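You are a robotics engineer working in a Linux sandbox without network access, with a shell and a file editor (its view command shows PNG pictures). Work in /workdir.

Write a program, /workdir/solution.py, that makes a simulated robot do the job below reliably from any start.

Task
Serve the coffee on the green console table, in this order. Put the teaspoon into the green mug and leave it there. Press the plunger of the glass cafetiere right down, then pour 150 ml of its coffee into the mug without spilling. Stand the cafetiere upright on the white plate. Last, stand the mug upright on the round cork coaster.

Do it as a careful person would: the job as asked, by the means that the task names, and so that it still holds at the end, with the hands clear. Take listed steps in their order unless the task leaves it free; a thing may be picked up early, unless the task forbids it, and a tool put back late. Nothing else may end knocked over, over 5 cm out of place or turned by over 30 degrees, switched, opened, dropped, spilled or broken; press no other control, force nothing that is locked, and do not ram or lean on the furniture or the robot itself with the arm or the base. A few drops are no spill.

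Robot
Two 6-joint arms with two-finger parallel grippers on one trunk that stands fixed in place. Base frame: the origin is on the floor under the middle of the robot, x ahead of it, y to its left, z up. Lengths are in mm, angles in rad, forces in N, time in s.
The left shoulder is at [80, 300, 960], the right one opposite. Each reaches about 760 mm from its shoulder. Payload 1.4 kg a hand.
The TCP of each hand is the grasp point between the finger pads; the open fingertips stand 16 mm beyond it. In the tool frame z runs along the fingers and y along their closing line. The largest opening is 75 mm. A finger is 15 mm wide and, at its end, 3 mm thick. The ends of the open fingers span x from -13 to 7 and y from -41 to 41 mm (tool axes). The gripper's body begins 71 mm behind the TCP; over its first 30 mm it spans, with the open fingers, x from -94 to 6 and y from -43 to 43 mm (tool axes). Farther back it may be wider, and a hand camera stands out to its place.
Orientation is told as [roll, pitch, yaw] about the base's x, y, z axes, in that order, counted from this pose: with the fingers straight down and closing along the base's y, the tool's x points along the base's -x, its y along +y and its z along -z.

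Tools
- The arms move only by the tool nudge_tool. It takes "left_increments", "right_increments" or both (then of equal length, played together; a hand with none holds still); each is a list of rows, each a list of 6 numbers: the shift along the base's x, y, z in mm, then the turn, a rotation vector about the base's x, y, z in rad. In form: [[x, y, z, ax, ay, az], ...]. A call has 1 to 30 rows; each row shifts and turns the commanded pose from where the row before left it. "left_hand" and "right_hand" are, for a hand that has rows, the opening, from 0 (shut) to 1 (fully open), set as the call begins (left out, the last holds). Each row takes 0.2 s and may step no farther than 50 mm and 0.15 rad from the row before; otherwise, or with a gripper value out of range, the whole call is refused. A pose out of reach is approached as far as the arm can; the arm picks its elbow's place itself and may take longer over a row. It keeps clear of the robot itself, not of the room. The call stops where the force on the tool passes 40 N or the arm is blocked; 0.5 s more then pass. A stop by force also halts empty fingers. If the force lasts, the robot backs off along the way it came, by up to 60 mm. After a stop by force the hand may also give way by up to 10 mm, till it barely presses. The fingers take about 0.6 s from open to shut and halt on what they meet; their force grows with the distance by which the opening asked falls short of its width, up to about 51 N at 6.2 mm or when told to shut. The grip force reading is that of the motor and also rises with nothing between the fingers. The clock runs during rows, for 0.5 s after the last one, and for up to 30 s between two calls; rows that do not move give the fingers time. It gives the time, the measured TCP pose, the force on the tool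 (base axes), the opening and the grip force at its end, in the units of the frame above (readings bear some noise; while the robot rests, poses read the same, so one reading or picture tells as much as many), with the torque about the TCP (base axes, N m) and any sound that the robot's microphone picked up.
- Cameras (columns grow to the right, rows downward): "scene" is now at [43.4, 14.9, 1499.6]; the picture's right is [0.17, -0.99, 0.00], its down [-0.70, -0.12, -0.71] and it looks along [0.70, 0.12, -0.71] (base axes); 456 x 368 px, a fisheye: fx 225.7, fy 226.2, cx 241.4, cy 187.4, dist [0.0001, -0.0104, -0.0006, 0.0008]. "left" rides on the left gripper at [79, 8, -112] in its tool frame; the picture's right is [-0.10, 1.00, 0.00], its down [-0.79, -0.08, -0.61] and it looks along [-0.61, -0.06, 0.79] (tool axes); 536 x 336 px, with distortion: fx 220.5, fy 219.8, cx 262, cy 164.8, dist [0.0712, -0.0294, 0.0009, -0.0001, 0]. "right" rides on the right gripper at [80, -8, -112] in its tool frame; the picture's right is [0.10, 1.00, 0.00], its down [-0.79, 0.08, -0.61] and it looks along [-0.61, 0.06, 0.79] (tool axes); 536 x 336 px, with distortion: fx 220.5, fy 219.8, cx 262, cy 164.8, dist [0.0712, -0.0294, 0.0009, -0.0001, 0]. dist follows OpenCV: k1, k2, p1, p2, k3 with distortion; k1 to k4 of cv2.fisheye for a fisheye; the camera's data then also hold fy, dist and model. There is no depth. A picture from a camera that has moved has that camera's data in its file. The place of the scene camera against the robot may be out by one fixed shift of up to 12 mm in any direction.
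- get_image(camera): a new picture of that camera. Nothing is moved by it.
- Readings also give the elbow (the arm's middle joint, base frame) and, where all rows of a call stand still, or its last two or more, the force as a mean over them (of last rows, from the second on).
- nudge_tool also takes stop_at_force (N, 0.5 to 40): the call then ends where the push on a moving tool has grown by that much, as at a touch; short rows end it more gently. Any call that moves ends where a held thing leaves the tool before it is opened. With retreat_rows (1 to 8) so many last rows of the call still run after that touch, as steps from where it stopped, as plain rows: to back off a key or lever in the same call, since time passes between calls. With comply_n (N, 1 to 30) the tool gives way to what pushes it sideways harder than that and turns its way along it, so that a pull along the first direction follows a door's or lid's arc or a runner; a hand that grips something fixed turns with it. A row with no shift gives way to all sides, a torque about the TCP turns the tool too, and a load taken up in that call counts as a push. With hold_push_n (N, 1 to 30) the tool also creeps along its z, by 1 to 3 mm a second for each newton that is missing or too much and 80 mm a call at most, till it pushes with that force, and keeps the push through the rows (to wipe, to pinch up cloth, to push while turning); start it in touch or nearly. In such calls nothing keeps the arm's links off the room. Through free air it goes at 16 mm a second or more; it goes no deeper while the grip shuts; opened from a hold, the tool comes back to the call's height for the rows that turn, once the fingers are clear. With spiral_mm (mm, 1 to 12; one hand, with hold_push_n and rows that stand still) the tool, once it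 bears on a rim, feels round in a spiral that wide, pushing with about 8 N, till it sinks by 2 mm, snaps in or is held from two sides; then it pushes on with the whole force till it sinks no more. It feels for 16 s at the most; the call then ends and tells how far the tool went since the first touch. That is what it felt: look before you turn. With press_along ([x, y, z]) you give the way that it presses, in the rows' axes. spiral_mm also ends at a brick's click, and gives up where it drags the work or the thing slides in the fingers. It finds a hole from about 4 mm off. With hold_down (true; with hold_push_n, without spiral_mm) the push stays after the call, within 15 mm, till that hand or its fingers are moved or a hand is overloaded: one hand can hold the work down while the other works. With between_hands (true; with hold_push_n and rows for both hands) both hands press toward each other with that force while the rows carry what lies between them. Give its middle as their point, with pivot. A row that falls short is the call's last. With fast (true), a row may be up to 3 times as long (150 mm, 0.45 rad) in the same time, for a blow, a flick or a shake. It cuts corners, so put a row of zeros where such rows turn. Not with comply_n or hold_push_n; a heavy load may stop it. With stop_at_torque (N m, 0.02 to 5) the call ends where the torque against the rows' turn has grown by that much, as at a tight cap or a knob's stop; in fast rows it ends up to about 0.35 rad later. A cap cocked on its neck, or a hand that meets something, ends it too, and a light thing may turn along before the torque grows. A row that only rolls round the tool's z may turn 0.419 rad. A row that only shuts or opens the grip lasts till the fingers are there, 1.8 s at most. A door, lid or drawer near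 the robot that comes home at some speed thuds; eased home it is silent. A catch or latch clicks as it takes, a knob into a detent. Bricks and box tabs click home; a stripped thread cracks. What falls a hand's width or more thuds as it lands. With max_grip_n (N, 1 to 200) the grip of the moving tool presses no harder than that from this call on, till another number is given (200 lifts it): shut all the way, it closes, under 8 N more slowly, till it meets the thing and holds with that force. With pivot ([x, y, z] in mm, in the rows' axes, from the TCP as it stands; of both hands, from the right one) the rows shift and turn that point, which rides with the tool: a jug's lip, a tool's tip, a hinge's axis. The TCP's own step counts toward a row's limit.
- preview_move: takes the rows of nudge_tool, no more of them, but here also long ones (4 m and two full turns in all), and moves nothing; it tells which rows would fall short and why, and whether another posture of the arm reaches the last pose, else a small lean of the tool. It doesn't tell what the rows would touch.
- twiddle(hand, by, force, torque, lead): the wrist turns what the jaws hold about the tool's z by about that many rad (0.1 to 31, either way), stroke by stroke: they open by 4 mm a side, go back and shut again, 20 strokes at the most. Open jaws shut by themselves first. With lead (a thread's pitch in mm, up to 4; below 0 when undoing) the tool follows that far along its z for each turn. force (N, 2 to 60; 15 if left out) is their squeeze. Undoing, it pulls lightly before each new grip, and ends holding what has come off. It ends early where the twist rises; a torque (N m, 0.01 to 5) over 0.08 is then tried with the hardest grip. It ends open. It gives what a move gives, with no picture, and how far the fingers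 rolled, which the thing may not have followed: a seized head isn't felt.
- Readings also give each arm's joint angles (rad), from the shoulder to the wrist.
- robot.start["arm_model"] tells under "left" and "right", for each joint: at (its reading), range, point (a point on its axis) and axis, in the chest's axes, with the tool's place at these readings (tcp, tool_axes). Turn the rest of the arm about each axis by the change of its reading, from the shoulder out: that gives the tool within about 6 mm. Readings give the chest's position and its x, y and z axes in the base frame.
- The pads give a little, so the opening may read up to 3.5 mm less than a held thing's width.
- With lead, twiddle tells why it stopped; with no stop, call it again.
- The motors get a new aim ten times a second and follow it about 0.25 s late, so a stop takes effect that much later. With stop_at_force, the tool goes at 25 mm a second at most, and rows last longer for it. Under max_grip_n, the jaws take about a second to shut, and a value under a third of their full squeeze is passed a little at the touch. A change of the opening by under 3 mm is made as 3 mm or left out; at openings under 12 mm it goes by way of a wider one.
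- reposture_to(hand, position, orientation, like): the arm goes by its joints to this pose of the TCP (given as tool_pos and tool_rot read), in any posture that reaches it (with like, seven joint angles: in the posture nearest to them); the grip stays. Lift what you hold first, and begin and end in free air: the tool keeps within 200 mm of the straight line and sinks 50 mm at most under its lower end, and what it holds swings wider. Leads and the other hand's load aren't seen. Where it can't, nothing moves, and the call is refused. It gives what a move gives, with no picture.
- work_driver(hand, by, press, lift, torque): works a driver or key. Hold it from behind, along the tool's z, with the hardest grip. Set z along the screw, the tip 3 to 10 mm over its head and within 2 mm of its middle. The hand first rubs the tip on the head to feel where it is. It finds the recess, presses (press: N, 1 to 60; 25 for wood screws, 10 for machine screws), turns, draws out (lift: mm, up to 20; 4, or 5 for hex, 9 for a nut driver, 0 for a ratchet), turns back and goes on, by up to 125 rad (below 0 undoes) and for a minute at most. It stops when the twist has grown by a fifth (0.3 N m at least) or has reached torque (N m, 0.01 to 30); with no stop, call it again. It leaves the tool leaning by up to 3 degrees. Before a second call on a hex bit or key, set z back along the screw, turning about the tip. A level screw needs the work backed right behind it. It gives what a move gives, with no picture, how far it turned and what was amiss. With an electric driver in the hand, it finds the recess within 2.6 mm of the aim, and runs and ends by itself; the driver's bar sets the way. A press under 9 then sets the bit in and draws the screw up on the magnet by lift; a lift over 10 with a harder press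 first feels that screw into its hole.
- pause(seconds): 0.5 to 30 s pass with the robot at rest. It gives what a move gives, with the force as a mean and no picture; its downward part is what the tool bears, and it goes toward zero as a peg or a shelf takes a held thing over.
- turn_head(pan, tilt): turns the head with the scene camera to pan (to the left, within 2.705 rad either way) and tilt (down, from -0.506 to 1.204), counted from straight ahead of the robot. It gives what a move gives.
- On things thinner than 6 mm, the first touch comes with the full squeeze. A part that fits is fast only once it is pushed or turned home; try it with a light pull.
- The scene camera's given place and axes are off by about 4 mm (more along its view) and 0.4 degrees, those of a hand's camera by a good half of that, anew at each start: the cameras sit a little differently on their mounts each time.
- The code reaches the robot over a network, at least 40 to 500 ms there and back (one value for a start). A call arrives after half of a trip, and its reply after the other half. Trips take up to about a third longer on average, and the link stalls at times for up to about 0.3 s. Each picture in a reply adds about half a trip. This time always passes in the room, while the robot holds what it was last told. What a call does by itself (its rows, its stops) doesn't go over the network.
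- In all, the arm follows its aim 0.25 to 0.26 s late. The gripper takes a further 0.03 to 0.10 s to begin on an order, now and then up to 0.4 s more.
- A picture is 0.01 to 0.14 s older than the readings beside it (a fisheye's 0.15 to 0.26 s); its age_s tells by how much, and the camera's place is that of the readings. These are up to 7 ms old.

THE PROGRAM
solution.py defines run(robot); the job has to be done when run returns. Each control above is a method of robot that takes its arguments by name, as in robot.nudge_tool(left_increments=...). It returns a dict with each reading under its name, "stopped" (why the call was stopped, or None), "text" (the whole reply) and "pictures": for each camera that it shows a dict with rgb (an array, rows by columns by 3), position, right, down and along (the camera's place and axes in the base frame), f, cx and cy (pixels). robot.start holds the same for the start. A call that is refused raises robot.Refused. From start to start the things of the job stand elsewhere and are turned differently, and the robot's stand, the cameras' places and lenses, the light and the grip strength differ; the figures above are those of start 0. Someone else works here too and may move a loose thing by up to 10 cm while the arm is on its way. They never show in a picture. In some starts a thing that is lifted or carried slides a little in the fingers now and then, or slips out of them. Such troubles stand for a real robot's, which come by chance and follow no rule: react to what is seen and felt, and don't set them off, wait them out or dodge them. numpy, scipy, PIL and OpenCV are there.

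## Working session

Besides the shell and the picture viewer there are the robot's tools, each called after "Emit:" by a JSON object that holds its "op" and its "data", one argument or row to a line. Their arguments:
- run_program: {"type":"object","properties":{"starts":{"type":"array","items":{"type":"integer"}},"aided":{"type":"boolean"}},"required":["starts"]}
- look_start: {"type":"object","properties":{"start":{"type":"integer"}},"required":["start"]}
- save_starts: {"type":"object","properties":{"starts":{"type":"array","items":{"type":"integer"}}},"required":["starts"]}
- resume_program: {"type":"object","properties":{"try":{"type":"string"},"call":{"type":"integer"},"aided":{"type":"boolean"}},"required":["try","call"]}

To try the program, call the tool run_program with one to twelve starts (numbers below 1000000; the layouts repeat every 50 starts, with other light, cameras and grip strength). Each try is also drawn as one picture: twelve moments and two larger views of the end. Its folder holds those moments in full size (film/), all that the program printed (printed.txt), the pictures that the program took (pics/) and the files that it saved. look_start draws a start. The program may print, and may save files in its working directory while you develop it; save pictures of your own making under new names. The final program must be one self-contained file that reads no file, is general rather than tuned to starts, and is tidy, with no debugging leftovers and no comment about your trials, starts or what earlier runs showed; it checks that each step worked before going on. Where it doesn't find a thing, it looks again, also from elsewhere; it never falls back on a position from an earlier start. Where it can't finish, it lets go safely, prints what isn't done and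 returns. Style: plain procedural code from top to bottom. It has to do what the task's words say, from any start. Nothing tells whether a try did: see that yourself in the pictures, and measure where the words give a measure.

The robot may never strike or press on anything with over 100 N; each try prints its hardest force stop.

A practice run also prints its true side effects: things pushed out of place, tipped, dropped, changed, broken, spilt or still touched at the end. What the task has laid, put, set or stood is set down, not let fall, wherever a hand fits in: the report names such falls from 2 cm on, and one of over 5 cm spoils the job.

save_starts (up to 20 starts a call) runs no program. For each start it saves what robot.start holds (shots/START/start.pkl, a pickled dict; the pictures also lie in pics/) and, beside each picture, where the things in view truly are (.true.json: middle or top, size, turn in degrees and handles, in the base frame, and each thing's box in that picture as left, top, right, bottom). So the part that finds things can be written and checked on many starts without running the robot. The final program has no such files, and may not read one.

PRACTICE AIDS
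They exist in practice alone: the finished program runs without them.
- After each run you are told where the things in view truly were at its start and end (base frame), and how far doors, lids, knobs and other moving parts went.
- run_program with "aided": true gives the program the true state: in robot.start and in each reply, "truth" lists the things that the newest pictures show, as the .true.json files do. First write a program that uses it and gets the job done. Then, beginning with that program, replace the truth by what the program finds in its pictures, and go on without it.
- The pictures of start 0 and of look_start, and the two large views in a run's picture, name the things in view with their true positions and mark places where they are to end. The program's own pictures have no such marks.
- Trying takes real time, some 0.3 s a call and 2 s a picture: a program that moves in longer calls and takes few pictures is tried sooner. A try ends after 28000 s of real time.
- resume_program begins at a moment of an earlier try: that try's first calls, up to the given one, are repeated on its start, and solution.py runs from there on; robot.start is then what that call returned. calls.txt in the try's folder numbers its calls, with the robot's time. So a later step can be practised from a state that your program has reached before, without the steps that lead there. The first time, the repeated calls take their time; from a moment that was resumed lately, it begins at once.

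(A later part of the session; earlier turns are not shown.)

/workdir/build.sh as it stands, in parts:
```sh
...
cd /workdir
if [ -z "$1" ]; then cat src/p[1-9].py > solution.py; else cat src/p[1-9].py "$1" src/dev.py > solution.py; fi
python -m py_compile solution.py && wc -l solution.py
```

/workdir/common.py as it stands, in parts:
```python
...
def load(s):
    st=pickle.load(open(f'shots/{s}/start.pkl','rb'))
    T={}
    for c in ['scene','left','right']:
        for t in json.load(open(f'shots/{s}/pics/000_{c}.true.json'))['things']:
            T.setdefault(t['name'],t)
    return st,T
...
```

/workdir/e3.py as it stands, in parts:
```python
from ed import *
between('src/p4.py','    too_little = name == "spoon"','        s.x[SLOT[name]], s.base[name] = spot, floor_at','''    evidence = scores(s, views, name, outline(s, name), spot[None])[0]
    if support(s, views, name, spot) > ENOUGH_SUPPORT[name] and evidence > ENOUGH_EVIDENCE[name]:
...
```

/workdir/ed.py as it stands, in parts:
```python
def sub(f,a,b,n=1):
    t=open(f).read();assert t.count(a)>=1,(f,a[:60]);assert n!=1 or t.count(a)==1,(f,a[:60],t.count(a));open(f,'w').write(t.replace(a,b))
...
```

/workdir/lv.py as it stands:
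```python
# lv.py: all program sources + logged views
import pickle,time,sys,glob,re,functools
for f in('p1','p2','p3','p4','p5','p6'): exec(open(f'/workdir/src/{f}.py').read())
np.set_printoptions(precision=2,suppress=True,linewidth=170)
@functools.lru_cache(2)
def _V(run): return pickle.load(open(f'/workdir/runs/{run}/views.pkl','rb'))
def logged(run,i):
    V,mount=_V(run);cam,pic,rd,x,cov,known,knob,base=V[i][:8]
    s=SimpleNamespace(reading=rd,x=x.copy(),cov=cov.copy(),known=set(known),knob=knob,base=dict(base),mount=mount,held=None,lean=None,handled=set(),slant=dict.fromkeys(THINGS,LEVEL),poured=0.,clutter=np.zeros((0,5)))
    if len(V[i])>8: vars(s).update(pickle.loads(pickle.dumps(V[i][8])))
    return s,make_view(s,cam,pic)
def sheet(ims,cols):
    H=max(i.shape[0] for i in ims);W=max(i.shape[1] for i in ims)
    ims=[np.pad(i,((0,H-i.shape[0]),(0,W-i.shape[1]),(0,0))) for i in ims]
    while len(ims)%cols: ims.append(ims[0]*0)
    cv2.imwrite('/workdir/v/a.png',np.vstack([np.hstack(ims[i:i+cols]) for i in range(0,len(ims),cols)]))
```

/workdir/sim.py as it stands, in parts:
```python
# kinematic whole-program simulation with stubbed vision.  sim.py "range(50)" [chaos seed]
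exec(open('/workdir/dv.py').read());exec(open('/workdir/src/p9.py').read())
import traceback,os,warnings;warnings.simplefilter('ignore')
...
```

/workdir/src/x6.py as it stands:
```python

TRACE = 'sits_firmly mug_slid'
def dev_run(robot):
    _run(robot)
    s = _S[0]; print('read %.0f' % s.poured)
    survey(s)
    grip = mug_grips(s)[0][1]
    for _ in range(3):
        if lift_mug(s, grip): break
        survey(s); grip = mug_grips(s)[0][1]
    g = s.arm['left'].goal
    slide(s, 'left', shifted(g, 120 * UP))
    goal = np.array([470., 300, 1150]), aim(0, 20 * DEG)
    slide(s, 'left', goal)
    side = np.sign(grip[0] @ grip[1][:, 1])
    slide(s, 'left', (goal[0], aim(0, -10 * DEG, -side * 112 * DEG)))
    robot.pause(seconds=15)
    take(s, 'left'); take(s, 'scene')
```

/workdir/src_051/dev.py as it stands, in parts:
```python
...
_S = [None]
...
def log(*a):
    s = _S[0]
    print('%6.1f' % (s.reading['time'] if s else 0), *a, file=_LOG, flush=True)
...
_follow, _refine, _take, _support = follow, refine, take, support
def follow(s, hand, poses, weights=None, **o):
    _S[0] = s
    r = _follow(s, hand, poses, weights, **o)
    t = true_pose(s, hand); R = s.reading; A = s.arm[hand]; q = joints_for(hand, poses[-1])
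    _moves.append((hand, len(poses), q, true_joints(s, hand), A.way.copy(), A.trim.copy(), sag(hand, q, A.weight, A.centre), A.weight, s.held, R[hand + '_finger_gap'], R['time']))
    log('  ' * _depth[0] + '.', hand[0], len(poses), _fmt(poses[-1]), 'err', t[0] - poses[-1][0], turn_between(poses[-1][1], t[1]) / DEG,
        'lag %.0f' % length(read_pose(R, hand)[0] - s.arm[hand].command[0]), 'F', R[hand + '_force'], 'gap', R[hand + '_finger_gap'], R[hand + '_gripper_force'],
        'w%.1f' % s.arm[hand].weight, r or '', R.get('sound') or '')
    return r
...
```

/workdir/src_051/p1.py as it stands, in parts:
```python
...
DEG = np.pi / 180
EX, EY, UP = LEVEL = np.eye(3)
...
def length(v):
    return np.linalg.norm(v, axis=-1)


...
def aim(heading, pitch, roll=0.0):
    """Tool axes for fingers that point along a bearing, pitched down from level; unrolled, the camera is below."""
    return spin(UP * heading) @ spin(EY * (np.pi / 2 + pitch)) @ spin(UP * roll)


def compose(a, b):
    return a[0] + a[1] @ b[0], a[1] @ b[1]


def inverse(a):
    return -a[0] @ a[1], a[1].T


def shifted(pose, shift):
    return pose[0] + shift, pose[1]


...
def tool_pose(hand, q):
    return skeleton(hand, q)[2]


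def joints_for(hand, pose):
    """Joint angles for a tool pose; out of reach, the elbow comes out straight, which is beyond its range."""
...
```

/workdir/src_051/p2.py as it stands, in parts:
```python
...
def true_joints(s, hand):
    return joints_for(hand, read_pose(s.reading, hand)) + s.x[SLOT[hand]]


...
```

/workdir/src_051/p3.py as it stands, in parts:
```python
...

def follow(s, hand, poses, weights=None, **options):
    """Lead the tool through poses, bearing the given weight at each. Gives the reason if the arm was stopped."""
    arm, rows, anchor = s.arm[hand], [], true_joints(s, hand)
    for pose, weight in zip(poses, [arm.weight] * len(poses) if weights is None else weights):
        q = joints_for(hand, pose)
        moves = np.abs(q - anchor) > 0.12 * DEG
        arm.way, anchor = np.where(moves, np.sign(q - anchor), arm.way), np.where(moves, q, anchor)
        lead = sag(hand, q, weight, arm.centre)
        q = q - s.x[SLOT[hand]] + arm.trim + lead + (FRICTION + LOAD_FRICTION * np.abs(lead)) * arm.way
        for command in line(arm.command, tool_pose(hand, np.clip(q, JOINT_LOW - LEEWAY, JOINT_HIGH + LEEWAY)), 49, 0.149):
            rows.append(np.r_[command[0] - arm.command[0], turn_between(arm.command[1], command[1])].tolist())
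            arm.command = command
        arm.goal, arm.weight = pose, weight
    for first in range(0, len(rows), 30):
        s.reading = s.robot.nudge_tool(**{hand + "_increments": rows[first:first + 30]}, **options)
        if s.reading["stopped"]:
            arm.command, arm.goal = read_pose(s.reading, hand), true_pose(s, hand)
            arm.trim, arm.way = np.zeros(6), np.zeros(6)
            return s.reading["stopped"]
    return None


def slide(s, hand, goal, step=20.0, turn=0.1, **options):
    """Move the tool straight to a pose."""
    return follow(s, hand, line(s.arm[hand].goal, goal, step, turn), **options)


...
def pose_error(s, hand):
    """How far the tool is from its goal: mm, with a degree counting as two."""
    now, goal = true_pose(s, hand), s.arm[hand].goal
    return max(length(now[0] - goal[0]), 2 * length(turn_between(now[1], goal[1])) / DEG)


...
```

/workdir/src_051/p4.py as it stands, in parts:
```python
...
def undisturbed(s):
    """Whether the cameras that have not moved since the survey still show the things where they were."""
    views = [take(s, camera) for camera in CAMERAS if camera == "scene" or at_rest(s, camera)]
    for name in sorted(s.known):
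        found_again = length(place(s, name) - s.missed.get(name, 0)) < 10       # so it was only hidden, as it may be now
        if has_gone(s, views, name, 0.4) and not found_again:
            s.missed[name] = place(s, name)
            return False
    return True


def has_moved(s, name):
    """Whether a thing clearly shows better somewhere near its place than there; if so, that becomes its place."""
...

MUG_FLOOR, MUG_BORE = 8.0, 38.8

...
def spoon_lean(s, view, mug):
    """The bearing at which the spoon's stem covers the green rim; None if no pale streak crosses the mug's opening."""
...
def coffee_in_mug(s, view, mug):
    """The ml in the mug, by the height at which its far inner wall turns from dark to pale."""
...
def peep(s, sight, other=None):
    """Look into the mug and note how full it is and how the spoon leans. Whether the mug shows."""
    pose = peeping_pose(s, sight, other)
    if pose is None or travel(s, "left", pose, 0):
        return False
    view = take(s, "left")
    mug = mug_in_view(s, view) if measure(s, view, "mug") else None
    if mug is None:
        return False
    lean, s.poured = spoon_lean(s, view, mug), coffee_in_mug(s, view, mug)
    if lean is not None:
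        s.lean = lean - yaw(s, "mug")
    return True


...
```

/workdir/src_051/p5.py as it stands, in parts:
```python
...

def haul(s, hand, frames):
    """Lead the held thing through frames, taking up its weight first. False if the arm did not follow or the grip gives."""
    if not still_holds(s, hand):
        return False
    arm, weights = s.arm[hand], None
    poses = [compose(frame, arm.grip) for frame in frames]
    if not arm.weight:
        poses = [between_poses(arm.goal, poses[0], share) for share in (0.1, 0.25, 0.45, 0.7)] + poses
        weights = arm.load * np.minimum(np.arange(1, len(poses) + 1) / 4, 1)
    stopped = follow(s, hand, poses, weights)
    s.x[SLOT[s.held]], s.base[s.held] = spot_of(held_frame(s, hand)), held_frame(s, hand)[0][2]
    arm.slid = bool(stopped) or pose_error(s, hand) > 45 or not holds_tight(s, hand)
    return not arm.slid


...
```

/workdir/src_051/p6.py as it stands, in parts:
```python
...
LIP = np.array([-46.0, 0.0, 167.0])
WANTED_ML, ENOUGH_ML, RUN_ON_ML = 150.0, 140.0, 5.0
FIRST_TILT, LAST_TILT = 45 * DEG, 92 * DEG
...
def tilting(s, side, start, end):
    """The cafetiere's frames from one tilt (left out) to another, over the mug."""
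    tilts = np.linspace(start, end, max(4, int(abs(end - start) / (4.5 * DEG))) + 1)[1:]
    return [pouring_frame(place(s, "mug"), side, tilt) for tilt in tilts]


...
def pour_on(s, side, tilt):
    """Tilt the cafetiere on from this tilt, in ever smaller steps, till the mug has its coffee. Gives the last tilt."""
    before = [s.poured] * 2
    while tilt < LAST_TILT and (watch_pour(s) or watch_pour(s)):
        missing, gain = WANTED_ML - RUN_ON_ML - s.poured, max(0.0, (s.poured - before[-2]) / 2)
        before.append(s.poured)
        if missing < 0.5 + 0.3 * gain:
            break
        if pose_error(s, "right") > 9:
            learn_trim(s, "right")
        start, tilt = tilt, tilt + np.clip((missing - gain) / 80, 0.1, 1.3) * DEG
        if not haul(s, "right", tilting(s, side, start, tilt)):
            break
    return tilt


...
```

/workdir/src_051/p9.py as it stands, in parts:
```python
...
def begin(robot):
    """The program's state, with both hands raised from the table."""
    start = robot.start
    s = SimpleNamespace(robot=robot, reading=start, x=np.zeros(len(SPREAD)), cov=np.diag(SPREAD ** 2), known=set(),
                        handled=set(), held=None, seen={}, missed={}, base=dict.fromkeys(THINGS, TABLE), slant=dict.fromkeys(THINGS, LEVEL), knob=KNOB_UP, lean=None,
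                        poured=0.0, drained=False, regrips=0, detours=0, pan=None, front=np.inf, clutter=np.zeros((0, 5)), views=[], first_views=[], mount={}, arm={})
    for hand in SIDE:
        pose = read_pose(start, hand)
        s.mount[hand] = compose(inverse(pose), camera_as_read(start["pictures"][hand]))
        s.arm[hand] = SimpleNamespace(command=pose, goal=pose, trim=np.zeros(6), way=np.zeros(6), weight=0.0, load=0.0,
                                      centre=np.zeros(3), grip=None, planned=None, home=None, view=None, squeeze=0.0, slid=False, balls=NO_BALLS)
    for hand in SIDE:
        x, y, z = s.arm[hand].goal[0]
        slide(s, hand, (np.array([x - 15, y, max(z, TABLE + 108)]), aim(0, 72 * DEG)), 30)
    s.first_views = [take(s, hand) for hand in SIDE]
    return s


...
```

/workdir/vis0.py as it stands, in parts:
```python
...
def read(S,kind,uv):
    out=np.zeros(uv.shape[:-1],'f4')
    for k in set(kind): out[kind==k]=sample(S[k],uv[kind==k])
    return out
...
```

View /workdir/v/a.png

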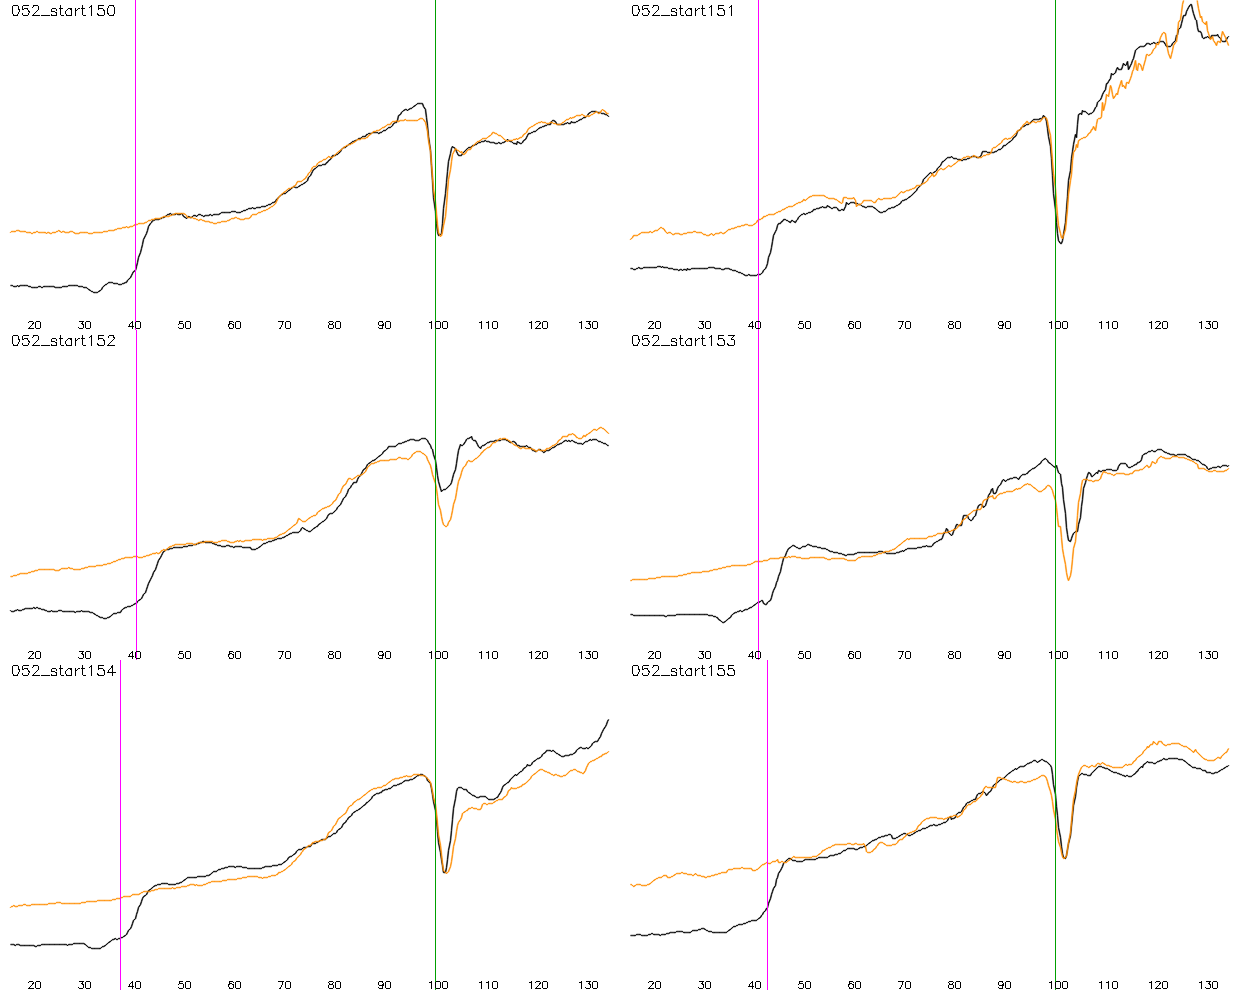

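```bash
cd /workdir && cat > t43.py <<'EOF'
exec(open('lv.py').read())
import sys
for run in sys.argv[1:]:
    V,_=_V(run); M=pickle.load(open(f'runs/{run}/moves.pkl','rb'))
    L=[l for l in open(f'runs/{run}/log.txt') if ' ML ' in l and 'tilt' in l]
    print(run)
    for l in L:
        t,ml=float(l.split()[0]),float(l.split()[2])
        if ml<=0: continue
        m=[m for m in M if m[0]=='right' and m[-1]<=t+.06][-1]
        k=[k for k in range(len(V)) if abs(V[k][2]['time']-t)<.06][0]
        grip=V[k][8]['arm']['right'].grip
        tl=lambda q: np.arccos(compose(tool_pose('right',q),inverse(grip))[1][2,2])/DEG
        print('%6.1f ml%4d want %.2f got %.2f'%(t,ml,tl(m[2]),tl(m[3])),'err',((m[3]-m[2])/DEG).round(1),'way',m[4].astype(int),'w %.2f'%m[7],'trim %.1f'%(length(m[5])/DEG),grip[0].round(0))
EOF
OMP_NUM_THREADS=1 python t43.py 052_start151 052_start153 052_start155 052_start154
```

```text
052_start151
 236.1 ml  17 want 64.50 got 63.88 err [ 0.2 -0.3  0.2 -0.7  0.2  0.1] way [ 1  1 -1 -1  1 -1] w 8.70 trim 0.0 [95. 11. 72.]
 237.8 ml  39 want 65.80 got 65.25 err [ 0.1 -0.1 -0.3  0.3  0.3  0.6] way [ 1  1 -1 -1  1 -1] w 8.53 trim 0.0 [95. 11. 72.]
 239.5 ml  61 want 66.89 got 66.80 err [ 0.1 -0.2  0.2 -0.5  0.4 -0.3] way [ 1  1 -1 -1  1 -1] w 8.32 trim 0.0 [95. 11. 72.]
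 241.3 ml  88 want 67.66 got 67.33 err [ 0.1 -0.1 -0.  -0.9  0.4 -0.4] way [ 1  1 -1 -1  1 -1] w 8.10 trim 0.0 [95. 11. 72.]
 243.0 ml 118 want 68.07 got 68.11 err [ 0.1 -0.2 -0.   0.3 -0.1 -0. ] way [ 1  1 -1  1 -1 -1] w 7.84 trim 0.0 [95. 11. 72.]
 244.9 ml 122 want 68.17 got 67.61 err [ 0.1 -0.2 -0.3 -1.6  0.1 -1.1] way [ 1  1 -1 -1  1 -1] w 7.54 trim 0.0 [95. 11. 72.]
 246.7 ml 130 want 68.27 got 68.82 err [ 0.1 -0.1  0.7 -0.1  0.1 -0.1] way [1 1 1 1 1 1] w 7.51 trim 0.0 [95. 11. 72.]
 248.5 ml 150 want 68.37 got 68.82 err [-0.2 -0.2  0.7  0.1  0.2  0.1] way [-1  1 -1  1  1  1] w 7.42 trim 0.0 [95. 11. 72.]
 253.3 ml 165 want 54.37 got 54.60 err [-0.1  0.4  0.3  0.4 -0.3  0.7] way [-1 -1  1  1 -1  1] w 7.23 trim 0.0 [95. 11. 72.]
052_start153
 249.8 ml   5 want 63.20 got 63.38 err [-0.1  0.1  0.2 -0.5 -0.2 -0.5] way [ 1  1 -1 -1  1 -1] w 8.74 trim 0.6 [95. 11. 72.]
 251.8 ml  42 want 64.50 got 64.58 err [-0.1  0.1  0.2 -0.9  0.1 -0.6] way [ 1  1 -1 -1  1 -1] w 8.65 trim 0.6 [95. 11. 72.]
 253.7 ml  72 want 65.51 got 65.32 err [-0.   0.4 -0.5 -0.2  0.3 -0. ] way [ 1  1 -1 -1  1 -1] w 8.29 trim 0.6 [95. 11. 72.]
 255.8 ml  93 want 65.99 got 67.03 err [ 0.   0.3 -0.1  0.6  0.1 -0.4] way [ 1  1 -1  1  1 -1] w 7.99 trim 0.6 [95. 11. 72.]
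 257.7 ml 119 want 66.31 got 66.26 err [-0.   0.1 -0.1 -1.   0.  -0.7] way [ 1 -1 -1 -1  1 -1] w 7.78 trim 0.6 [95. 11. 72.]
 259.6 ml 131 want 66.41 got 66.75 err [ 0.   0.1  0.  -0.1 -0.  -0.3] way [ 1 -1 -1  1  1  1] w 7.53 trim 0.6 [95. 11. 72.]
 261.6 ml 123 want 66.51 got 67.08 err [ 0.   0.   0.1  0.4 -0.1 -0.2] way [ 1 -1 -1  1  1  1] w 7.42 trim 0.6 [95. 11. 72.]
 263.6 ml 126 want 66.76 got 66.59 err [-0.  -0.1  0.2 -0.8 -0.1 -0.4] way [ 1 -1 -1 -1  1 -1] w 7.49 trim 0.6 [95. 11. 72.]
 265.6 ml 130 want 66.99 got 67.71 err [ 0.   0.1 -0.5  0.9  0.2 -0.3] way [ 1  1 -1  1  1 -1] w 7.46 trim 0.6 [95. 11. 72.]
 267.6 ml 131 want 67.13 got 67.56 err [ 0.   0.3  0.2 -0.3 -0.2 -0.4] way [ 1  1  1 -1 -1 -1] w 7.42 trim 0.6 [95. 11. 72.]
 269.6 ml 142 want 67.27 got 68.05 err [ 0.   0.1  0.1  0.1 -0.1 -0.5] way [ 1 -1 -1  1  1 -1] w 7.41 trim 0.6 [95. 11. 72.]
 271.6 ml 160 want 67.37 got 67.03 err [ 0.   0.1  0.1 -0.4 -0.1  0.2] way [ 1 -1 -1 -1  1  1] w 7.31 trim 0.6 [95. 11. 72.]
 276.7 ml 157 want 53.37 got 53.90 err [-0.1  1.  -0.3  0.2 -0.1  0.1] way [-1 -1  1  1 -1  1] w 7.13 trim 0.6 [95. 11. 72.]
052_start155
 313.8 ml  17 want 64.50 got 64.56 err [-0.1  0.3 -0.4  0.  -0.  -0.2] way [ 1  1 -1 -1  1 -1] w 8.72 trim 0.4 [95. 11. 72.]
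 316.3 ml  40 want 65.80 got 65.82 err [-0.1 -0.2 -0.  -0.  -0.3 -0.3] way [ 1  1 -1 -1  1 -1] w 8.54 trim 0.4 [95. 11. 72.]
 318.6 ml  73 want 66.85 got 66.66 err [-0.1 -0.1 -0.3  0.3 -0.4  0. ] way [ 1  1 -1 -1  1 -1] w 8.31 trim 0.4 [95. 11. 72.]
 321.1 ml  89 want 67.40 got 67.56 err [-0.2  0.1 -0.3  0.1 -0.2 -0.3] way [ 1  1 -1 -1  1 -1] w 7.99 trim 0.4 [95. 11. 72.]
 323.5 ml 115 want 67.79 got 68.41 err [-0.1 -0.   0.   0.2 -0.2 -0.6] way [ 1  1 -1 -1  1 -1] w 7.82 trim 0.4 [95. 11. 72.]
 325.9 ml 125 want 67.91 got 68.52 err [-0.1 -0.1  0.1 -0.2 -0.1 -0.9] way [ 1  1 -1 -1  1 -1] w 7.58 trim 0.4 [95. 11. 72.]
 328.4 ml 131 want 68.01 got 68.02 err [-0.1  0.2 -0.  -0.4  0.1 -0.2] way [-1 -1 -1 -1  1  1] w 7.48 trim 0.4 [97. 12. 70.]
 330.7 ml 148 want 68.11 got 70.14 err [-0.2  0.3  0.7  1.  -0.6 -0.6] way [-1 -1  1  1 -1 -1] w 7.41 trim 0.4 [100.  13.  69.]
 336.6 ml 160 want 54.11 got 54.89 err [-0.2  0.7 -0.1  1.2 -0.5  0.5] way [-1 -1  1  1 -1  1] w 7.25 trim 0.4 [100.  13.  69.]
052_start154
 286.4 ml   8 want 61.90 got 63.27 err [-0.1 -0.1  0.3  0.5 -0.1 -0.8] way [ 1  1 -1  1  1 -1] w 8.75 trim 0.2 [99. 10. 72.]
 288.7 ml  23 want 63.20 got 62.84 err [-0.1 -0.2  0.1 -0.6 -0.2 -0.3] way [ 1  1 -1 -1  1 -1] w 8.67 trim 0.2 [99. 10. 72.]
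 291.1 ml  64 want 64.50 got 64.95 err [-0.1 -0.  -0.   0.3  0.1 -0.2] way [ 1  1 -1 -1  1 -1] w 8.52 trim 0.2 [99. 10. 72.]
 293.4 ml  80 want 65.17 got 65.53 err [-0.1 -0.1  0.4 -1.4  0.  -1.3] way [ 1  1 -1 -1  1 -1] w 8.12 trim 0.2 [99. 10. 72.]
 295.8 ml 101 want 65.62 got 66.24 err [-0.2 -0.1  0.1  0.4 -0.3 -0.4] way [ 1  1 -1  1  1 -1] w 7.96 trim 0.2 [99. 10. 72.]
 298.1 ml 112 want 65.93 got 66.03 err [-0.1  0.2 -0.2 -0.3 -0.2 -0.4] way [ 1  1 -1 -1  1 -1] w 7.75 trim 0.2 [99. 10. 72.]
 300.5 ml 129 want 66.13 got 67.65 err [-0.1 -0.   0.8 -0.5 -0.2 -1.4] way [ 1 -1  1  1  1 -1] w 7.64 trim 0.2 [99. 10. 72.]
 302.8 ml 141 want 66.23 got 67.22 err [-0.  -0.   0.7 -0.4 -0.2 -0.9] way [ 1 -1 -1  1  1  1] w 7.48 trim 0.2 [99. 10. 72.]
 308.5 ml 150 want 52.23 got 52.74 err [-0.1  0.7  0.7 -1.2 -0.3 -0.5] way [-1 -1  1 -1 -1  1] w 7.36 trim 0.2 [99. 10. 72.]
```

```bash
cd /workdir && cat > e.py <<'EOF'
from ed import *
sub('src/p3.py','''def follow(s, hand, poses, weights=None, **options):
    """Lead the tool through poses, bearing the given weight at each. Gives the reason if the arm was stopped."""
    arm, rows, anchor = s.arm[hand], [], true_joints(s, hand)
''','''def follow(s, hand, poses, weights=None, creeping=False, **options):
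    """Lead the tool through poses, bearing the given weight at each. Gives the reason if the arm was stopped.

    Creeping, a joint that has got a little ahead is not turned back, which would be a jerk.
    """
    arm, rows, anchor = s.arm[hand], [], joints_for(hand, poses[0]) if creeping else true_joints(s, hand)
''')
sub('src/p5.py','def haul(s, hand, frames):','def haul(s, hand, frames, creeping=False):')
sub('src/p5.py','stopped = follow(s, hand, poses, weights)\n','stopped = follow(s, hand, poses, weights, creeping)\n')
sub('src/p6.py','''        if pose_error(s, "right") > 9:
''','''        if pose_error(s, "right") > 9 and missing > 50:
''')
sub('src/p6.py','if not haul(s, "right", tilting(s, side, start, tilt)):','if not haul(s, "right", tilting(s, side, start, tilt), creeping=True):')
sub('src/p6.py','''        return False
    poured = coffee_in_mug(s, view, mug) or s.poured
''','''        return False
    if length(mug - s.peeped) < 5:      # found better before the lid came over it
        mug = s.peeped
    poured = coffee_in_mug(s, view, mug) or s.poured
''')
sub('src/p4.py','''    lean, s.poured = spoon_lean(s, view, mug), coffee_in_mug(s, view, mug)
''','''    lean, s.poured, s.peeped = spoon_lean(s, view, mug), coffee_in_mug(s, view, mug), mug
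''')
sub('src/p4.py','MUG_FLOOR, MUG_BORE = 8.0, 38.8','MUG_FLOOR, MUG_BORE = 9.5, 38.8')
sub('src/p9.py','poured=0.0, drained','peeped=None, poured=0.0, drained')
sub('src/p6.py','150.0, 140.0, 5.0','150.0, 140.0, 3.0')
sub('src/dev.py','''def follow(s, hand, poses, weights=None, **o):
    _S[0] = s
    r = _follow(s, hand, poses, weights, **o)''','''def follow(s, hand, poses, weights=None, *c, **o):
    _S[0] = s
    r = _follow(s, hand, poses, weights, *c, **o)''')
sub('src/x6.py','shifted(g, 120 * UP))','shifted(g, 40 * UP))\n    slide(s, "left", (np.array([480., 280, 1100]), aim(0, 45 * DEG)))')
EOF
PYTHONPATH=/workdir python e.py && grep -n "def follow\|def haul" sim.py; ./build.sh src/x6.py; sed -n 1,200p sim.py | grep -n "coffee_in_mug\|mug_in_view\|peeped"
```

```text
28:def follow(s,hand,poses,weights=None,**o):
2036 solution.py
94:def mug_in_view(s,v): return place(s,'mug')
96:def coffee_in_mug(s,v,m): return W.ml
```

```bash
cd /workdir && sed -i '28s/weights=None,\*\*o/weights=None,creeping=False,**o/' sim.py && export OMP_NUM_THREADS=1 OPENBLAS_NUM_THREADS=1 && python sim.py "[3]" | tail -3 | cut -c1-200
```

```text
 3 ok r828 s8 14s P0.7|move2.7|tw-74!|pl-40
```

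Emit:
{"op": "run_program", "data": {
  "starts": [157,158,159,161,162,163,164,165]
}}

```text
start 157: the program ran to its end; ended at 499 s after 255 calls; force stops 0; side effects: green mug tipped; spilled 156 ml or g; green mug is still touched; teaspoon is still touched; something was spilt; picture: runs/053_start157/film.png
truly, at the start (base frame, mm): teaspoon middle [504.0, 94.0, 919.0], turned -117.0 degrees; green mug middle [657.0, 105.0, 962.0], turned -15.0 degrees; cafetiere plunger middle [514.0, -54.0, 1115.0], slid to 0.2 (shut 0.0, open 118.0); cafetiere middle [541.0, -61.0, 996.0], turned -15.0 degrees; side plate middle [532.0, -294.0, 922.0], turned 95.0 degrees; coaster middle [666.0, 297.0, 915.0], turned 86.0 degrees; left console drawer middle [597.0, 176.0, 808.0], slid to 0.0 (shut 0.0, open 270.0); right console drawer middle [597.0, -457.0, 808.0], slid to 0.0 (shut 0.0, open 270.0); middle console drawer middle [597.0, -140.0, 808.0], slid to 0.0 (shut 0.0, open 270.0); cafetiere lid middle [514.0, -54.0, 1094.0], turned -15.0 degrees
truly, at the end (base frame, mm): teaspoon middle [473.0, 316.0, 1157.0], turned -78.0 degrees; green mug middle [498.0, 292.0, 1208.0], turned 31.0 degrees; cafetiere plunger middle [530.0, -301.0, 1004.0], slid to 118.0 (shut 0.0, open 118.0); cafetiere middle [555.0, -313.0, 1002.0], turned -25.0 degrees; side plate middle [532.0, -294.0, 922.0], turned 95.0 degrees; coaster middle [667.0, 297.0, 915.0], turned 85.0 degrees; cafetiere lid middle [530.0, -301.0, 1100.0], turned -26.0 degrees; left console drawer middle [597.0, 176.0, 808.0], slid to 0.0 (shut 0.0, open 270.0); right console drawer middle [597.0, -457.0, 808.0], slid to 0.0 (shut 0.0, open 270.0); blender dial middle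 [691.0, -568.0, 986.0], turned to 0.0 degrees (shut 0.0, open 90.0)
truly, parts that move: cafetiere plunger slides from 0 (shut) to 118 (open) mm: 0.2 at the start, 0.2 to 118 on the way, 118 at the end; left console drawer slides from 0 (shut) to 270 (open) mm: 0 at the start, 0 to 0 on the way, 0 at the end; right console drawer slides from 0 (shut) to 270 (open) mm: 0 at the start, 0 to 0 on the way, 0 at the end; middle console drawer slides from 0 (shut) to 270 (open) mm: 0 at the start, 0 to 0 on the way, 0 at the end; blender dial turns from 0 (shut) to 90 (open) degrees: 0 at the start, 0 to 0 on the way, 0 at the end; blender rotor turns from 0 (shut) to 360 (open) degrees: -0 at the start, -0 to -0 on the way, -0 at the end
read 156

start 158: the program ran to its end; ended at 502 s after 221 calls; force stops 0; side effects: green mug tipped; cafetiere tipped; spilled 394 ml or g; green mug is still touched; teaspoon is still touched; something was spilt; picture: runs/053_start158/film.png
truly, at the start (base frame, mm): teaspoon middle [432.0, 249.0, 919.0], turned 102.0 degrees; green mug middle [597.0, 184.0, 962.0], turned -21.0 degrees; cafetiere plunger middle [552.0, 0.0, 1115.0], slid to 0.2 (shut 0.0, open 118.0); cafetiere middle [553.0, 28.0, 996.0], turned 88.0 degrees; side plate middle [490.0, -263.0, 922.0], turned 79.0 degrees; coaster middle [460.0, 424.0, 915.0], turned -33.0 degrees; left console drawer middle [547.0, 226.0, 808.0], slid to 0.0 (shut 0.0, open 270.0); fork middle [598.0, 227.0, 798.0], turned -180.0 degrees; middle console drawer middle [547.0, -90.0, 808.0], slid to 0.0 (shut 0.0, open 270.0); right console drawer middle [547.0, -407.0, 808.0], slid to 0.0 (shut 0.0, open 270.0); colander middle [590.0, 245.0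, 604.0], turned -145.0 degrees; cafetiere lid middle [552.0, 0.0, 1094.0], turned 88.0 degrees; mixing bowl middle [590.0, 245.0, 578.0], turned -180.0 degrees; blender dial middle [641.0, -518.0, 986.0], turned to 0.0 degrees (shut 0.0, open 90.0)
truly, at the end (base frame, mm): teaspoon middle [455.0, 301.0, 1152.0], turned -3.0 degrees; green mug middle [504.0, 288.0, 1209.0], turned -69.0 degrees; cafetiere plunger middle [548.0, -58.0, 959.0], slid to 117.3 (shut 0.0, open 118.0); cafetiere middle [545.0, -57.0, 987.0], turned -149.0 degrees; side plate middle [490.0, -263.0, 922.0], turned 79.0 degrees; coaster middle [460.0, 424.0, 915.0], turned -33.0 degrees; blender dial middle [641.0, -518.0, 986.0], turned to 0.0 degrees (shut 0.0, open 90.0); left console drawer middle [547.0, 226.0, 808.0], slid to 0.0 (shut 0.0, open 270.0); right console drawer middle [547.0, -407.0, 808.0], slid to 0.0 (shut 0.0, open 270.0); egg middle [735.0, 47.0, 968.0], turned 180.0 degrees; grey cookbook middle [730.0, -390.0, 1054.0], turned -180.0 degrees; black cookbook middle [732.0, -350.0, 1058.0], turned -180.0 degrees; blender jug middle [710.0, -524.0, 1195.0], turned -168.0 degrees; blender rotor middle [738.0, -518.0, 1099.0], turned to -0.0 degrees (shut 0.0, open 360.0); egg rack middle [762.0, 75.0, 933.0], turned -180.0 degrees; red cookbook middle [734.0, -310.0, 1051.0], turned -180.0 degrees
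truly, parts that move: cafetiere plunger slides from 0 (shut) to 118 (open) mm: 0.2 at the start, 0.2 to 118 on the way, 117.3 at the end; left console drawer slides from 0 (shut) to 270 (open) mm: 0 at the start, 0 to 0 on the way, 0 at the end; middle console drawer slides from 0 (shut) to 270 (open) mm: 0 at the start, 0 to 0 on the way, 0 at the end; right console drawer slides from 0 (shut) to 270 (open) mm: 0 at the start, 0 to 0 on the way, 0 at the end; blender dial turns from 0 (shut) to 90 (open) degrees: 0 at the start, 0 to 0 on the way, 0 at the end; blender rotor turns from 0 (shut) to 360 (open) degrees: -0 at the start, -0 to -0 on the way, -0 at the end
Not done: the 150 ml are not poured; the cafetiere is not on the plate; the mug is not on the coaster.
read 0

start 159: the program ran to its end; ended at 376 s after 219 calls; force stops 0; side effects: green mug tipped; spilled 153 ml or g; green mug is still touched; teaspoon is still touched; something was spilt; picture: runs/053_start159/film.png
truly, at the start (base frame, mm): teaspoon middle [422.0, 114.0, 919.0], turned 75.0 degrees; green mug middle [613.0, 165.0, 962.0], turned -93.0 degrees; cafetiere plunger middle [605.0, -59.0, 1115.0], slid to 0.2 (shut 0.0, open 118.0); cafetiere middle [609.0, -86.0, 996.0], turned -82.0 degrees; side plate middle [504.0, -344.0, 922.0], turned 1.0 degrees; coaster middle [569.0, 314.0, 915.0], turned 24.0 degrees; left console drawer middle [547.0, 176.0, 808.0], slid to 0.0 (shut 0.0, open 270.0); right console drawer middle [547.0, -457.0, 808.0], slid to 0.0 (shut 0.0, open 270.0); middle console drawer middle [547.0, -140.0, 808.0], slid to 0.0 (shut 0.0, open 270.0); colander middle [590.0, 195.0, 604.0], turned -145.0 degrees; mixing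 bowl middle [590.0, 195.0, 578.0], turned -180.0 degrees; cafetiere lid middle [605.0, -59.0, 1094.0], turned -82.0 degrees; blender dial middle [641.0, -568.0, 986.0], turned to 0.0 degrees (shut 0.0, open 90.0)
truly, at the end (base frame, mm): teaspoon middle [441.0, 315.0, 1188.0], turned 23.0 degrees; green mug middle [494.0, 303.0, 1211.0], turned -33.0 degrees; cafetiere plunger middle [505.0, -347.0, 1004.0], slid to 118.0 (shut 0.0, open 118.0); cafetiere middle [524.0, -367.0, 1002.0], turned -47.0 degrees; side plate middle [504.0, -344.0, 922.0], turned 1.0 degrees; coaster middle [569.0, 314.0, 915.0], turned 24.0 degrees; cafetiere lid middle [505.0, -347.0, 1100.0], turned -47.0 degrees; right console drawer middle [547.0, -457.0, 808.0], slid to 0.0 (shut 0.0, open 270.0); left console drawer middle [547.0, 176.0, 808.0], slid to 0.0 (shut 0.0, open 270.0); blender dial middle [641.0, -568.0, 986.0], turned to 0.0 degrees (shut 0.0, open 90.0); grey cookbook middle [730.0, -440.0, 1054.0], turned -180.0 degrees; black cookbook middle [732.0, -400.0, 1058.0], turned -180.0 degrees; red cookbook middle [734.0, -360.0, 1051.0], turned -180.0 degrees; white cookbook middle [737.0, -326.0, 1041.0], turned -180.0 degrees; cream cookbook middle [738.0, -299.0, 1039.0], turned -180.0 degrees
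truly, parts that move: cafetiere plunger slides from 0 (shut) to 118 (open) mm: 0.2 at the start, 0.2 to 118 on the way, 118 at the end; left console drawer slides from 0 (shut) to 270 (open) mm: 0 at the start, 0 to 0 on the way, 0 at the end; right console drawer slides from 0 (shut) to 270 (open) mm: 0 at the start, 0 to 0 on the way, 0 at the end; middle console drawer slides from 0 (shut) to 270 (open) mm: 0 at the start, 0 to 0 on the way, 0 at the end; blender dial turns from 0 (shut) to 90 (open) degrees: 0 at the start, 0 to 0 on the way, 0 at the end; blender rotor turns from 0 (shut) to 360 (open) degrees: -0 at the start, -0 to -0 on the way, -0 at the end
read 151

start 161: the program ran to its end; ended at 425 s after 228 calls; force stops 0; side effects: green mug tipped; spilled 149 ml or g; green mug is still touched; teaspoon is still touched; something was spilt; picture: runs/053_start161/film.png
truly, at the start (base frame, mm): teaspoon middle [434.0, 69.0, 919.0], turned -62.0 degrees; green mug middle [609.0, 84.0, 962.0], turned -16.0 degrees; cafetiere plunger middle [601.0, -83.0, 1115.0], slid to 0.2 (shut 0.0, open 118.0); cafetiere middle [583.0, -104.0, 996.0], turned -131.0 degrees; side plate middle [492.0, -344.0, 922.0], turned 12.0 degrees; coaster middle [450.0, 291.0, 915.0], turned -9.0 degrees; middle console drawer middle [547.0, -190.0, 808.0], slid to 0.0 (shut 0.0, open 270.0); left console drawer middle [547.0, 126.0, 808.0], slid to 0.0 (shut 0.0, open 270.0); right console drawer middle [547.0, -507.0, 808.0], slid to 0.0 (shut 0.0, open 270.0); cafetiere lid middle [601.0, -83.0, 1094.0], turned -131.0 degrees; colander middle [590.0, 145.0, 604.0], turned -145.0 degrees; mixing bowl middle [590.0, 145.0, 578.0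], turned -180.0 degrees
truly, at the end (base frame, mm): teaspoon middle [461.0, 286.0, 1177.0], turned 43.0 degrees; green mug middle [500.0, 284.0, 1219.0], turned -49.0 degrees; cafetiere plunger middle [492.0, -343.0, 1004.0], slid to 118.0 (shut 0.0, open 118.0); cafetiere middle [510.0, -365.0, 1002.0], turned -50.0 degrees; side plate middle [492.0, -344.0, 922.0], turned 12.0 degrees; coaster middle [450.0, 291.0, 915.0], turned -9.0 degrees; cafetiere lid middle [492.0, -343.0, 1100.0], turned -50.0 degrees; right console drawer middle [547.0, -507.0, 808.0], slid to 0.0 (shut 0.0, open 270.0); left console drawer middle [547.0, 126.0, 808.0], slid to 0.0 (shut 0.0, open 270.0); blender dial middle [641.0, -618.0, 986.0], turned to 0.0 degrees (shut 0.0, open 90.0); black cookbook middle [732.0, -450.0, 1058.0], turned -180.0 degrees; red cookbook middle [734.0, -410.0, 1051.0], turned -180.0 degrees; grey cookbook middle [730.0, -490.0, 1054.0], turned -180.0 degrees; middle console drawer middle [547.0, -190.0, 808.0], slid to 0.0 (shut 0.0, open 270.0); white cookbook middle [737.0, -376.0, 1041.0], turned -180.0 degrees
truly, parts that move: cafetiere plunger slides from 0 (shut) to 118 (open) mm: 0.2 at the start, 0.2 to 118 on the way, 118 at the end; middle console drawer slides from 0 (shut) to 270 (open) mm: 0 at the start, 0 to 0 on the way, 0 at the end; left console drawer slides from 0 (shut) to 270 (open) mm: 0 at the start, 0 to 0 on the way, 0 at the end; right console drawer slides from 0 (shut) to 270 (open) mm: 0 at the start, 0 to 0 on the way, 0 at the end; blender dial turns from 0 (shut) to 90 (open) degrees: 0 at the start, 0 to 0 on the way, 0 at the end; blender rotor turns from 0 (shut) to 360 (open) degrees: -0 at the start, -0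 to -0 on the way, -0 at the end
read 152

start 162: the program ran to its end; ended at 495 s after 233 calls; force stops 0; side effects: green mug tipped; spilled 156 ml or g; green mug is still touched; teaspoon is still touched; something was spilt; picture: runs/053_start162/film.png
truly, at the start (base frame, mm): teaspoon middle [422.0, -15.0, 919.0], turned -87.0 degrees; green mug middle [540.0, 64.0, 962.0], turned 115.0 degrees; cafetiere plunger middle [528.0, -109.0, 1115.0], slid to 0.2 (shut 0.0, open 118.0); cafetiere middle [556.0, -111.0, 996.0], turned -4.0 degrees; side plate middle [510.0, -300.0, 922.0], turned -180.0 degrees; coaster middle [526.0, 326.0, 915.0], turned -69.0 degrees; middle console drawer middle [547.0, -190.0, 808.0], slid to 0.0 (shut 0.0, open 270.0); left console drawer middle [547.0, 126.0, 808.0], slid to 0.0 (shut 0.0, open 270.0); right console drawer middle [547.0, -507.0, 808.0], slid to 0.0 (shut 0.0, open 270.0); cafetiere lid middle [528.0, -109.0, 1094.0], turned -4.0 degrees; colander middle [590.0, 145.0, 604.0], turned -145.0 degrees; mixing bowl middle [590.0, 145.0, 578.0], turned -180.0 degrees
truly, at the end (base frame, mm): teaspoon middle [461.0, 300.0, 1175.0], turned 59.0 degrees; green mug middle [464.0, 307.0, 1231.0], turned -150.0 degrees; cafetiere plunger middle [511.0, -300.0, 1004.0], slid to 118.0 (shut 0.0, open 118.0); cafetiere middle [532.0, -318.0, 1002.0], turned -40.0 degrees; side plate middle [510.0, -300.0, 922.0], turned 180.0 degrees; coaster middle [526.0, 326.0, 915.0], turned -69.0 degrees; cafetiere lid middle [511.0, -300.0, 1100.0], turned -41.0 degrees; right console drawer middle [547.0, -507.0, 808.0], slid to 0.0 (shut 0.0, open 270.0); left console drawer middle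 [547.0, 126.0, 808.0], slid to 0.0 (shut 0.0, open 270.0); blender dial middle [641.0, -618.0, 986.0], turned to 0.0 degrees (shut 0.0, open 90.0); black cookbook middle [732.0, -450.0, 1058.0], turned -180.0 degrees; red cookbook middle [734.0, -410.0, 1051.0], turned -180.0 degrees; middle console drawer middle [547.0, -190.0, 808.0], slid to 0.0 (shut 0.0, open 270.0); grey cookbook middle [730.0, -490.0, 1054.0], turned -180.0 degrees; white cookbook middle [737.0, -376.0, 1041.0], turned -180.0 degrees
truly, parts that move: cafetiere plunger slides from 0 (shut) to 118 (open) mm: 0.2 at the start, 0.2 to 118 on the way, 118 at the end; middle console drawer slides from 0 (shut) to 270 (open) mm: 0 at the start, 0 to 0 on the way, 0 at the end; left console drawer slides from 0 (shut) to 270 (open) mm: 0 at the start, 0 to 0 on the way, 0 at the end; right console drawer slides from 0 (shut) to 270 (open) mm: 0 at the start, 0 to 0 on the way, 0 at the end; blender dial turns from 0 (shut) to 90 (open) degrees: 0 at the start, 0 to 0 on the way, 0 at the end; blender rotor turns from 0 (shut) to 360 (open) degrees: -0 at the start, -0 to -0 on the way, -0 at the end
read 154

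start 163: the program ran to its end; ended at 495 s after 227 calls; force stops 0; side effects: green mug tipped; spilled 144 ml or g; green mug is still touched; teaspoon is still touched; something was spilt; picture: runs/053_start163/film.png
truly, at the start (base frame, mm): teaspoon middle [438.0, 13.0, 919.0], turned -57.0 degrees; green mug middle [618.0, 124.0, 962.0], turned -175.0 degrees; cafetiere plunger middle [605.0, -137.0, 1115.0], slid to 0.2 (shut 0.0, open 118.0); cafetiere middle [588.0, -159.0, 996.0], turned -127.0 degrees; side plate middle [481.0, -380.0, 922.0], turned -170.0 degrees; coaster middle [507.0, 291.0, 915.0], turned -60.0 degrees; middle console drawer middle [547.0, -240.0, 808.0], slid to 0.0 (shut 0.0, open 270.0); tongs middle [592.0, -195.0, 802.0], turned -180.0 degrees; left console drawer middle [547.0, 76.0, 808.0], slid to 0.0 (shut 0.0, open 270.0); cafetiere lid middle [605.0, -137.0, 1094.0], turned -127.0 degrees; right console drawer middle [547.0, -557.0, 808.0], slid to 0.0 (shut 0.0, open 270.0)
truly, at the end (base frame, mm): teaspoon middle [442.0, 293.0, 1174.0], turned 30.0 degrees; green mug middle [467.0, 314.0, 1219.0], turned 141.0 degrees; cafetiere plunger middle [480.0, -382.0, 1004.0], slid to 118.0 (shut 0.0, open 118.0); cafetiere middle [501.0, -400.0, 1002.0], turned -41.0 degrees; side plate middle [481.0, -380.0, 922.0], turned -170.0 degrees; coaster middle [507.0, 291.0, 915.0], turned -60.0 degrees; cafetiere lid middle [480.0, -382.0, 1100.0], turned -41.0 degrees; right console drawer middle [547.0, -557.0, 808.0], slid to 0.0 (shut 0.0, open 270.0); middle console drawer middle [547.0, -240.0, 808.0], slid to 0.0 (shut 0.0, open 270.0); left console drawer middle [547.0, 76.0, 808.0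], slid to 0.0 (shut 0.0, open 270.0); red cookbook middle [734.0, -460.0, 1051.0], turned -180.0 degrees; white cookbook middle [737.0, -426.0, 1041.0], turned -180.0 degrees; cream cookbook middle [738.0, -399.0, 1039.0], turned -180.0 degrees; blender dial middle [641.0, -668.0, 986.0], turned to 0.0 degrees (shut 0.0, open 90.0); black cookbook middle [732.0, -500.0, 1058.0], turned -180.0 degrees; grey cookbook middle [730.0, -540.0, 1054.0], turned -180.0 degrees
truly, parts that move: cafetiere plunger slides from 0 (shut) to 118 (open) mm: 0.2 at the start, 0.2 to 118 on the way, 118 at the end; middle console drawer slides from 0 (shut) to 270 (open) mm: 0 at the start, 0 to 0 on the way, 0 at the end; left console drawer slides from 0 (shut) to 270 (open) mm: 0 at the start, 0 to 0 on the way, 0 at the end; right console drawer slides from 0 (shut) to 270 (open) mm: 0 at the start, 0 to 0 on the way, 0 at the end; blender dial turns from 0 (shut) to 90 (open) degrees: 0 at the start, 0 to 0 on the way, 0 at the end; blender rotor turns from 0 (shut) to 360 (open) degrees: -0 at the start, -0 to -0 on the way, -0 at the end
read 144

start 164: the program ran to its end; ended at 457 s after 211 calls; force stops 0; side effects: green mug tipped; green mug is still touched; teaspoon is still touched; picture: runs/053_start164/film.png
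truly, at the start (base frame, mm): teaspoon middle [480.0, 30.0, 919.0], turned -90.0 degrees; green mug middle [595.0, 57.0, 962.0], turned 154.0 degrees; cafetiere plunger middle [670.0, -102.0, 1115.0], slid to 0.2 (shut 0.0, open 118.0); cafetiere middle [643.0, -98.0, 996.0], turned 172.0 degrees; side plate middle [549.0, -342.0, 922.0], turned -177.0 degrees; coaster middle [603.0, 272.0, 915.0], turned -27.0 degrees; middle console drawer middle [597.0, -190.0, 808.0], slid to 0.0 (shut 0.0, open 270.0); left console drawer middle [597.0, 126.0, 808.0], slid to 0.0 (shut 0.0, open 270.0); right console drawer middle [597.0, -507.0, 808.0], slid to 0.0 (shut 0.0, open 270.0)
truly, at the end (base frame, mm): teaspoon middle [463.0, 284.0, 1172.0], turned -5.0 degrees; green mug middle [458.0, 272.0, 1197.0], turned -140.0 degrees; cafetiere plunger middle [670.0, -102.0, 1115.0], slid to 0.2 (shut 0.0, open 118.0); cafetiere middle [643.0, -98.0, 996.0], turned 172.0 degrees; side plate middle [549.0, -342.0, 922.0], turned -177.0 degrees; coaster middle [603.0, 272.0, 915.0], turned -27.0 degrees; left console drawer middle [597.0, 126.0, 808.0], slid to 0.0 (shut 0.0, open 270.0); right console drawer middle [597.0, -507.0, 808.0], slid to 0.0 (shut 0.0, open 270.0)
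truly, parts that move: cafetiere plunger slides from 0 (shut) to 118 (open) mm: 0.2 at the start, 0.2 to 0.2 on the way, 0.2 at the end; middle console drawer slides from 0 (shut) to 270 (open) mm: 0 at the start, 0 to 0 on the way, 0 at the end; left console drawer slides from 0 (shut) to 270 (open) mm: 0 at the start, 0 to 0 on the way, 0 at the end; right console drawer slides from 0 (shut) to 270 (open) mm: 0 at the start, 0 to 0 on the way, 0 at the end
Not done: the teaspoon is not in the mug; the plunger is not pressed down; the 150 ml are not poured; the cafetiere is not on the plate; the mug is not on the coaster.
read 0

start 165: the program ran to its end; ended at 392 s after 232 calls; force stops 0; side effects: green mug tipped; spilled 164 ml or g; green mug is still touched; teaspoon is still touched; something was spilt; picture: runs/053_start165/film.png
truly, at the start (base frame, mm): teaspoon middle [414.0, 142.0, 919.0], turned -81.0 degrees; green mug middle [546.0, 78.0, 962.0], turned 94.0 degrees; cafetiere plunger middle [618.0, -58.0, 1115.0], slid to 0.2 (shut 0.0, open 118.0); cafetiere middle [591.0, -66.0, 996.0], turned -164.0 degrees; side plate middle [465.0, -255.0, 922.0], turned 89.0 degrees; coaster middle [599.0, 255.0, 915.0], turned -176.0 degrees; right console drawer middle [547.0, -457.0, 808.0], slid to 0.0 (shut 0.0, open 270.0); left console drawer middle [547.0, 176.0, 808.0], slid to 0.0 (shut 0.0, open 270.0); middle console drawer middle [547.0, -140.0, 808.0], slid to 0.0 (shut 0.0, open 270.0); blender dial middle [641.0, -568.0, 986.0], turned to 0.0 degrees (shut 0.0, open 90.0); colander middle [590.0, 195.0, 604.0], turned -145.0 degrees; mixing bowl middle [590.0, 195.0, 578.0], turned -180.0 degrees
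truly, at the end (base frame, mm): teaspoon middle [426.0, 316.0, 1170.0], turned 5.0 degrees; green mug middle [461.0, 317.0, 1232.0], turned -170.0 degrees; cafetiere plunger middle [465.0, -252.0, 1004.0], slid to 118.0 (shut 0.0, open 118.0); cafetiere middle [488.0, -268.0, 1002.0], turned -36.0 degrees; side plate middle [465.0, -255.0, 922.0], turned 89.0 degrees; coaster middle [599.0, 255.0, 915.0], turned -176.0 degrees; cafetiere lid middle [465.0, -252.0, 1100.0], turned -35.0 degrees; blender dial middle [641.0, -568.0, 986.0], turned to 0.0 degrees (shut 0.0, open 90.0); left console drawer middle [547.0, 176.0, 808.0], slid to 0.0 (shut 0.0, open 270.0); right console drawer middle [547.0, -457.0, 808.0], slid to 0.0 (shut 0.0, open 270.0); black cookbook middle [732.0, -400.0, 1058.0], turned -180.0 degrees; grey cookbook middle [730.0, -440.0, 1054.0], turned -180.0 degrees; red cookbook middle [734.0, -360.0, 1051.0], turned -180.0 degrees; white cookbook middle [737.0, -326.0, 1041.0], turned -180.0 degrees; cream cookbook middle [738.0, -299.0, 1039.0], turned -180.0 degrees; blender jug middle [710.0, -574.0, 1195.0], turned -168.0 degrees
truly, parts that move: cafetiere plunger slides from 0 (shut) to 118 (open) mm: 0.2 at the start, 0.2 to 118 on the way, 118 at the end; right console drawer slides from 0 (shut) to 270 (open) mm: 0 at the start, 0 to 0 on the way, 0 at the end; left console drawer slides from 0 (shut) to 270 (open) mm: 0 at the start, 0 to 0 on the way, 0 at the end; middle console drawer slides from 0 (shut) to 270 (open) mm: 0 at the start, 0 to 0 on the way, 0 at the end; blender dial turns from 0 (shut) to 90 (open) degrees: 0 at the start, 0 to 0 on the way, 0 at the end; blender rotor turns from 0 (shut) to 360 (open) degrees: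 -0 at the start, -0 to -0 on the way, -0 at the end
read 158
```

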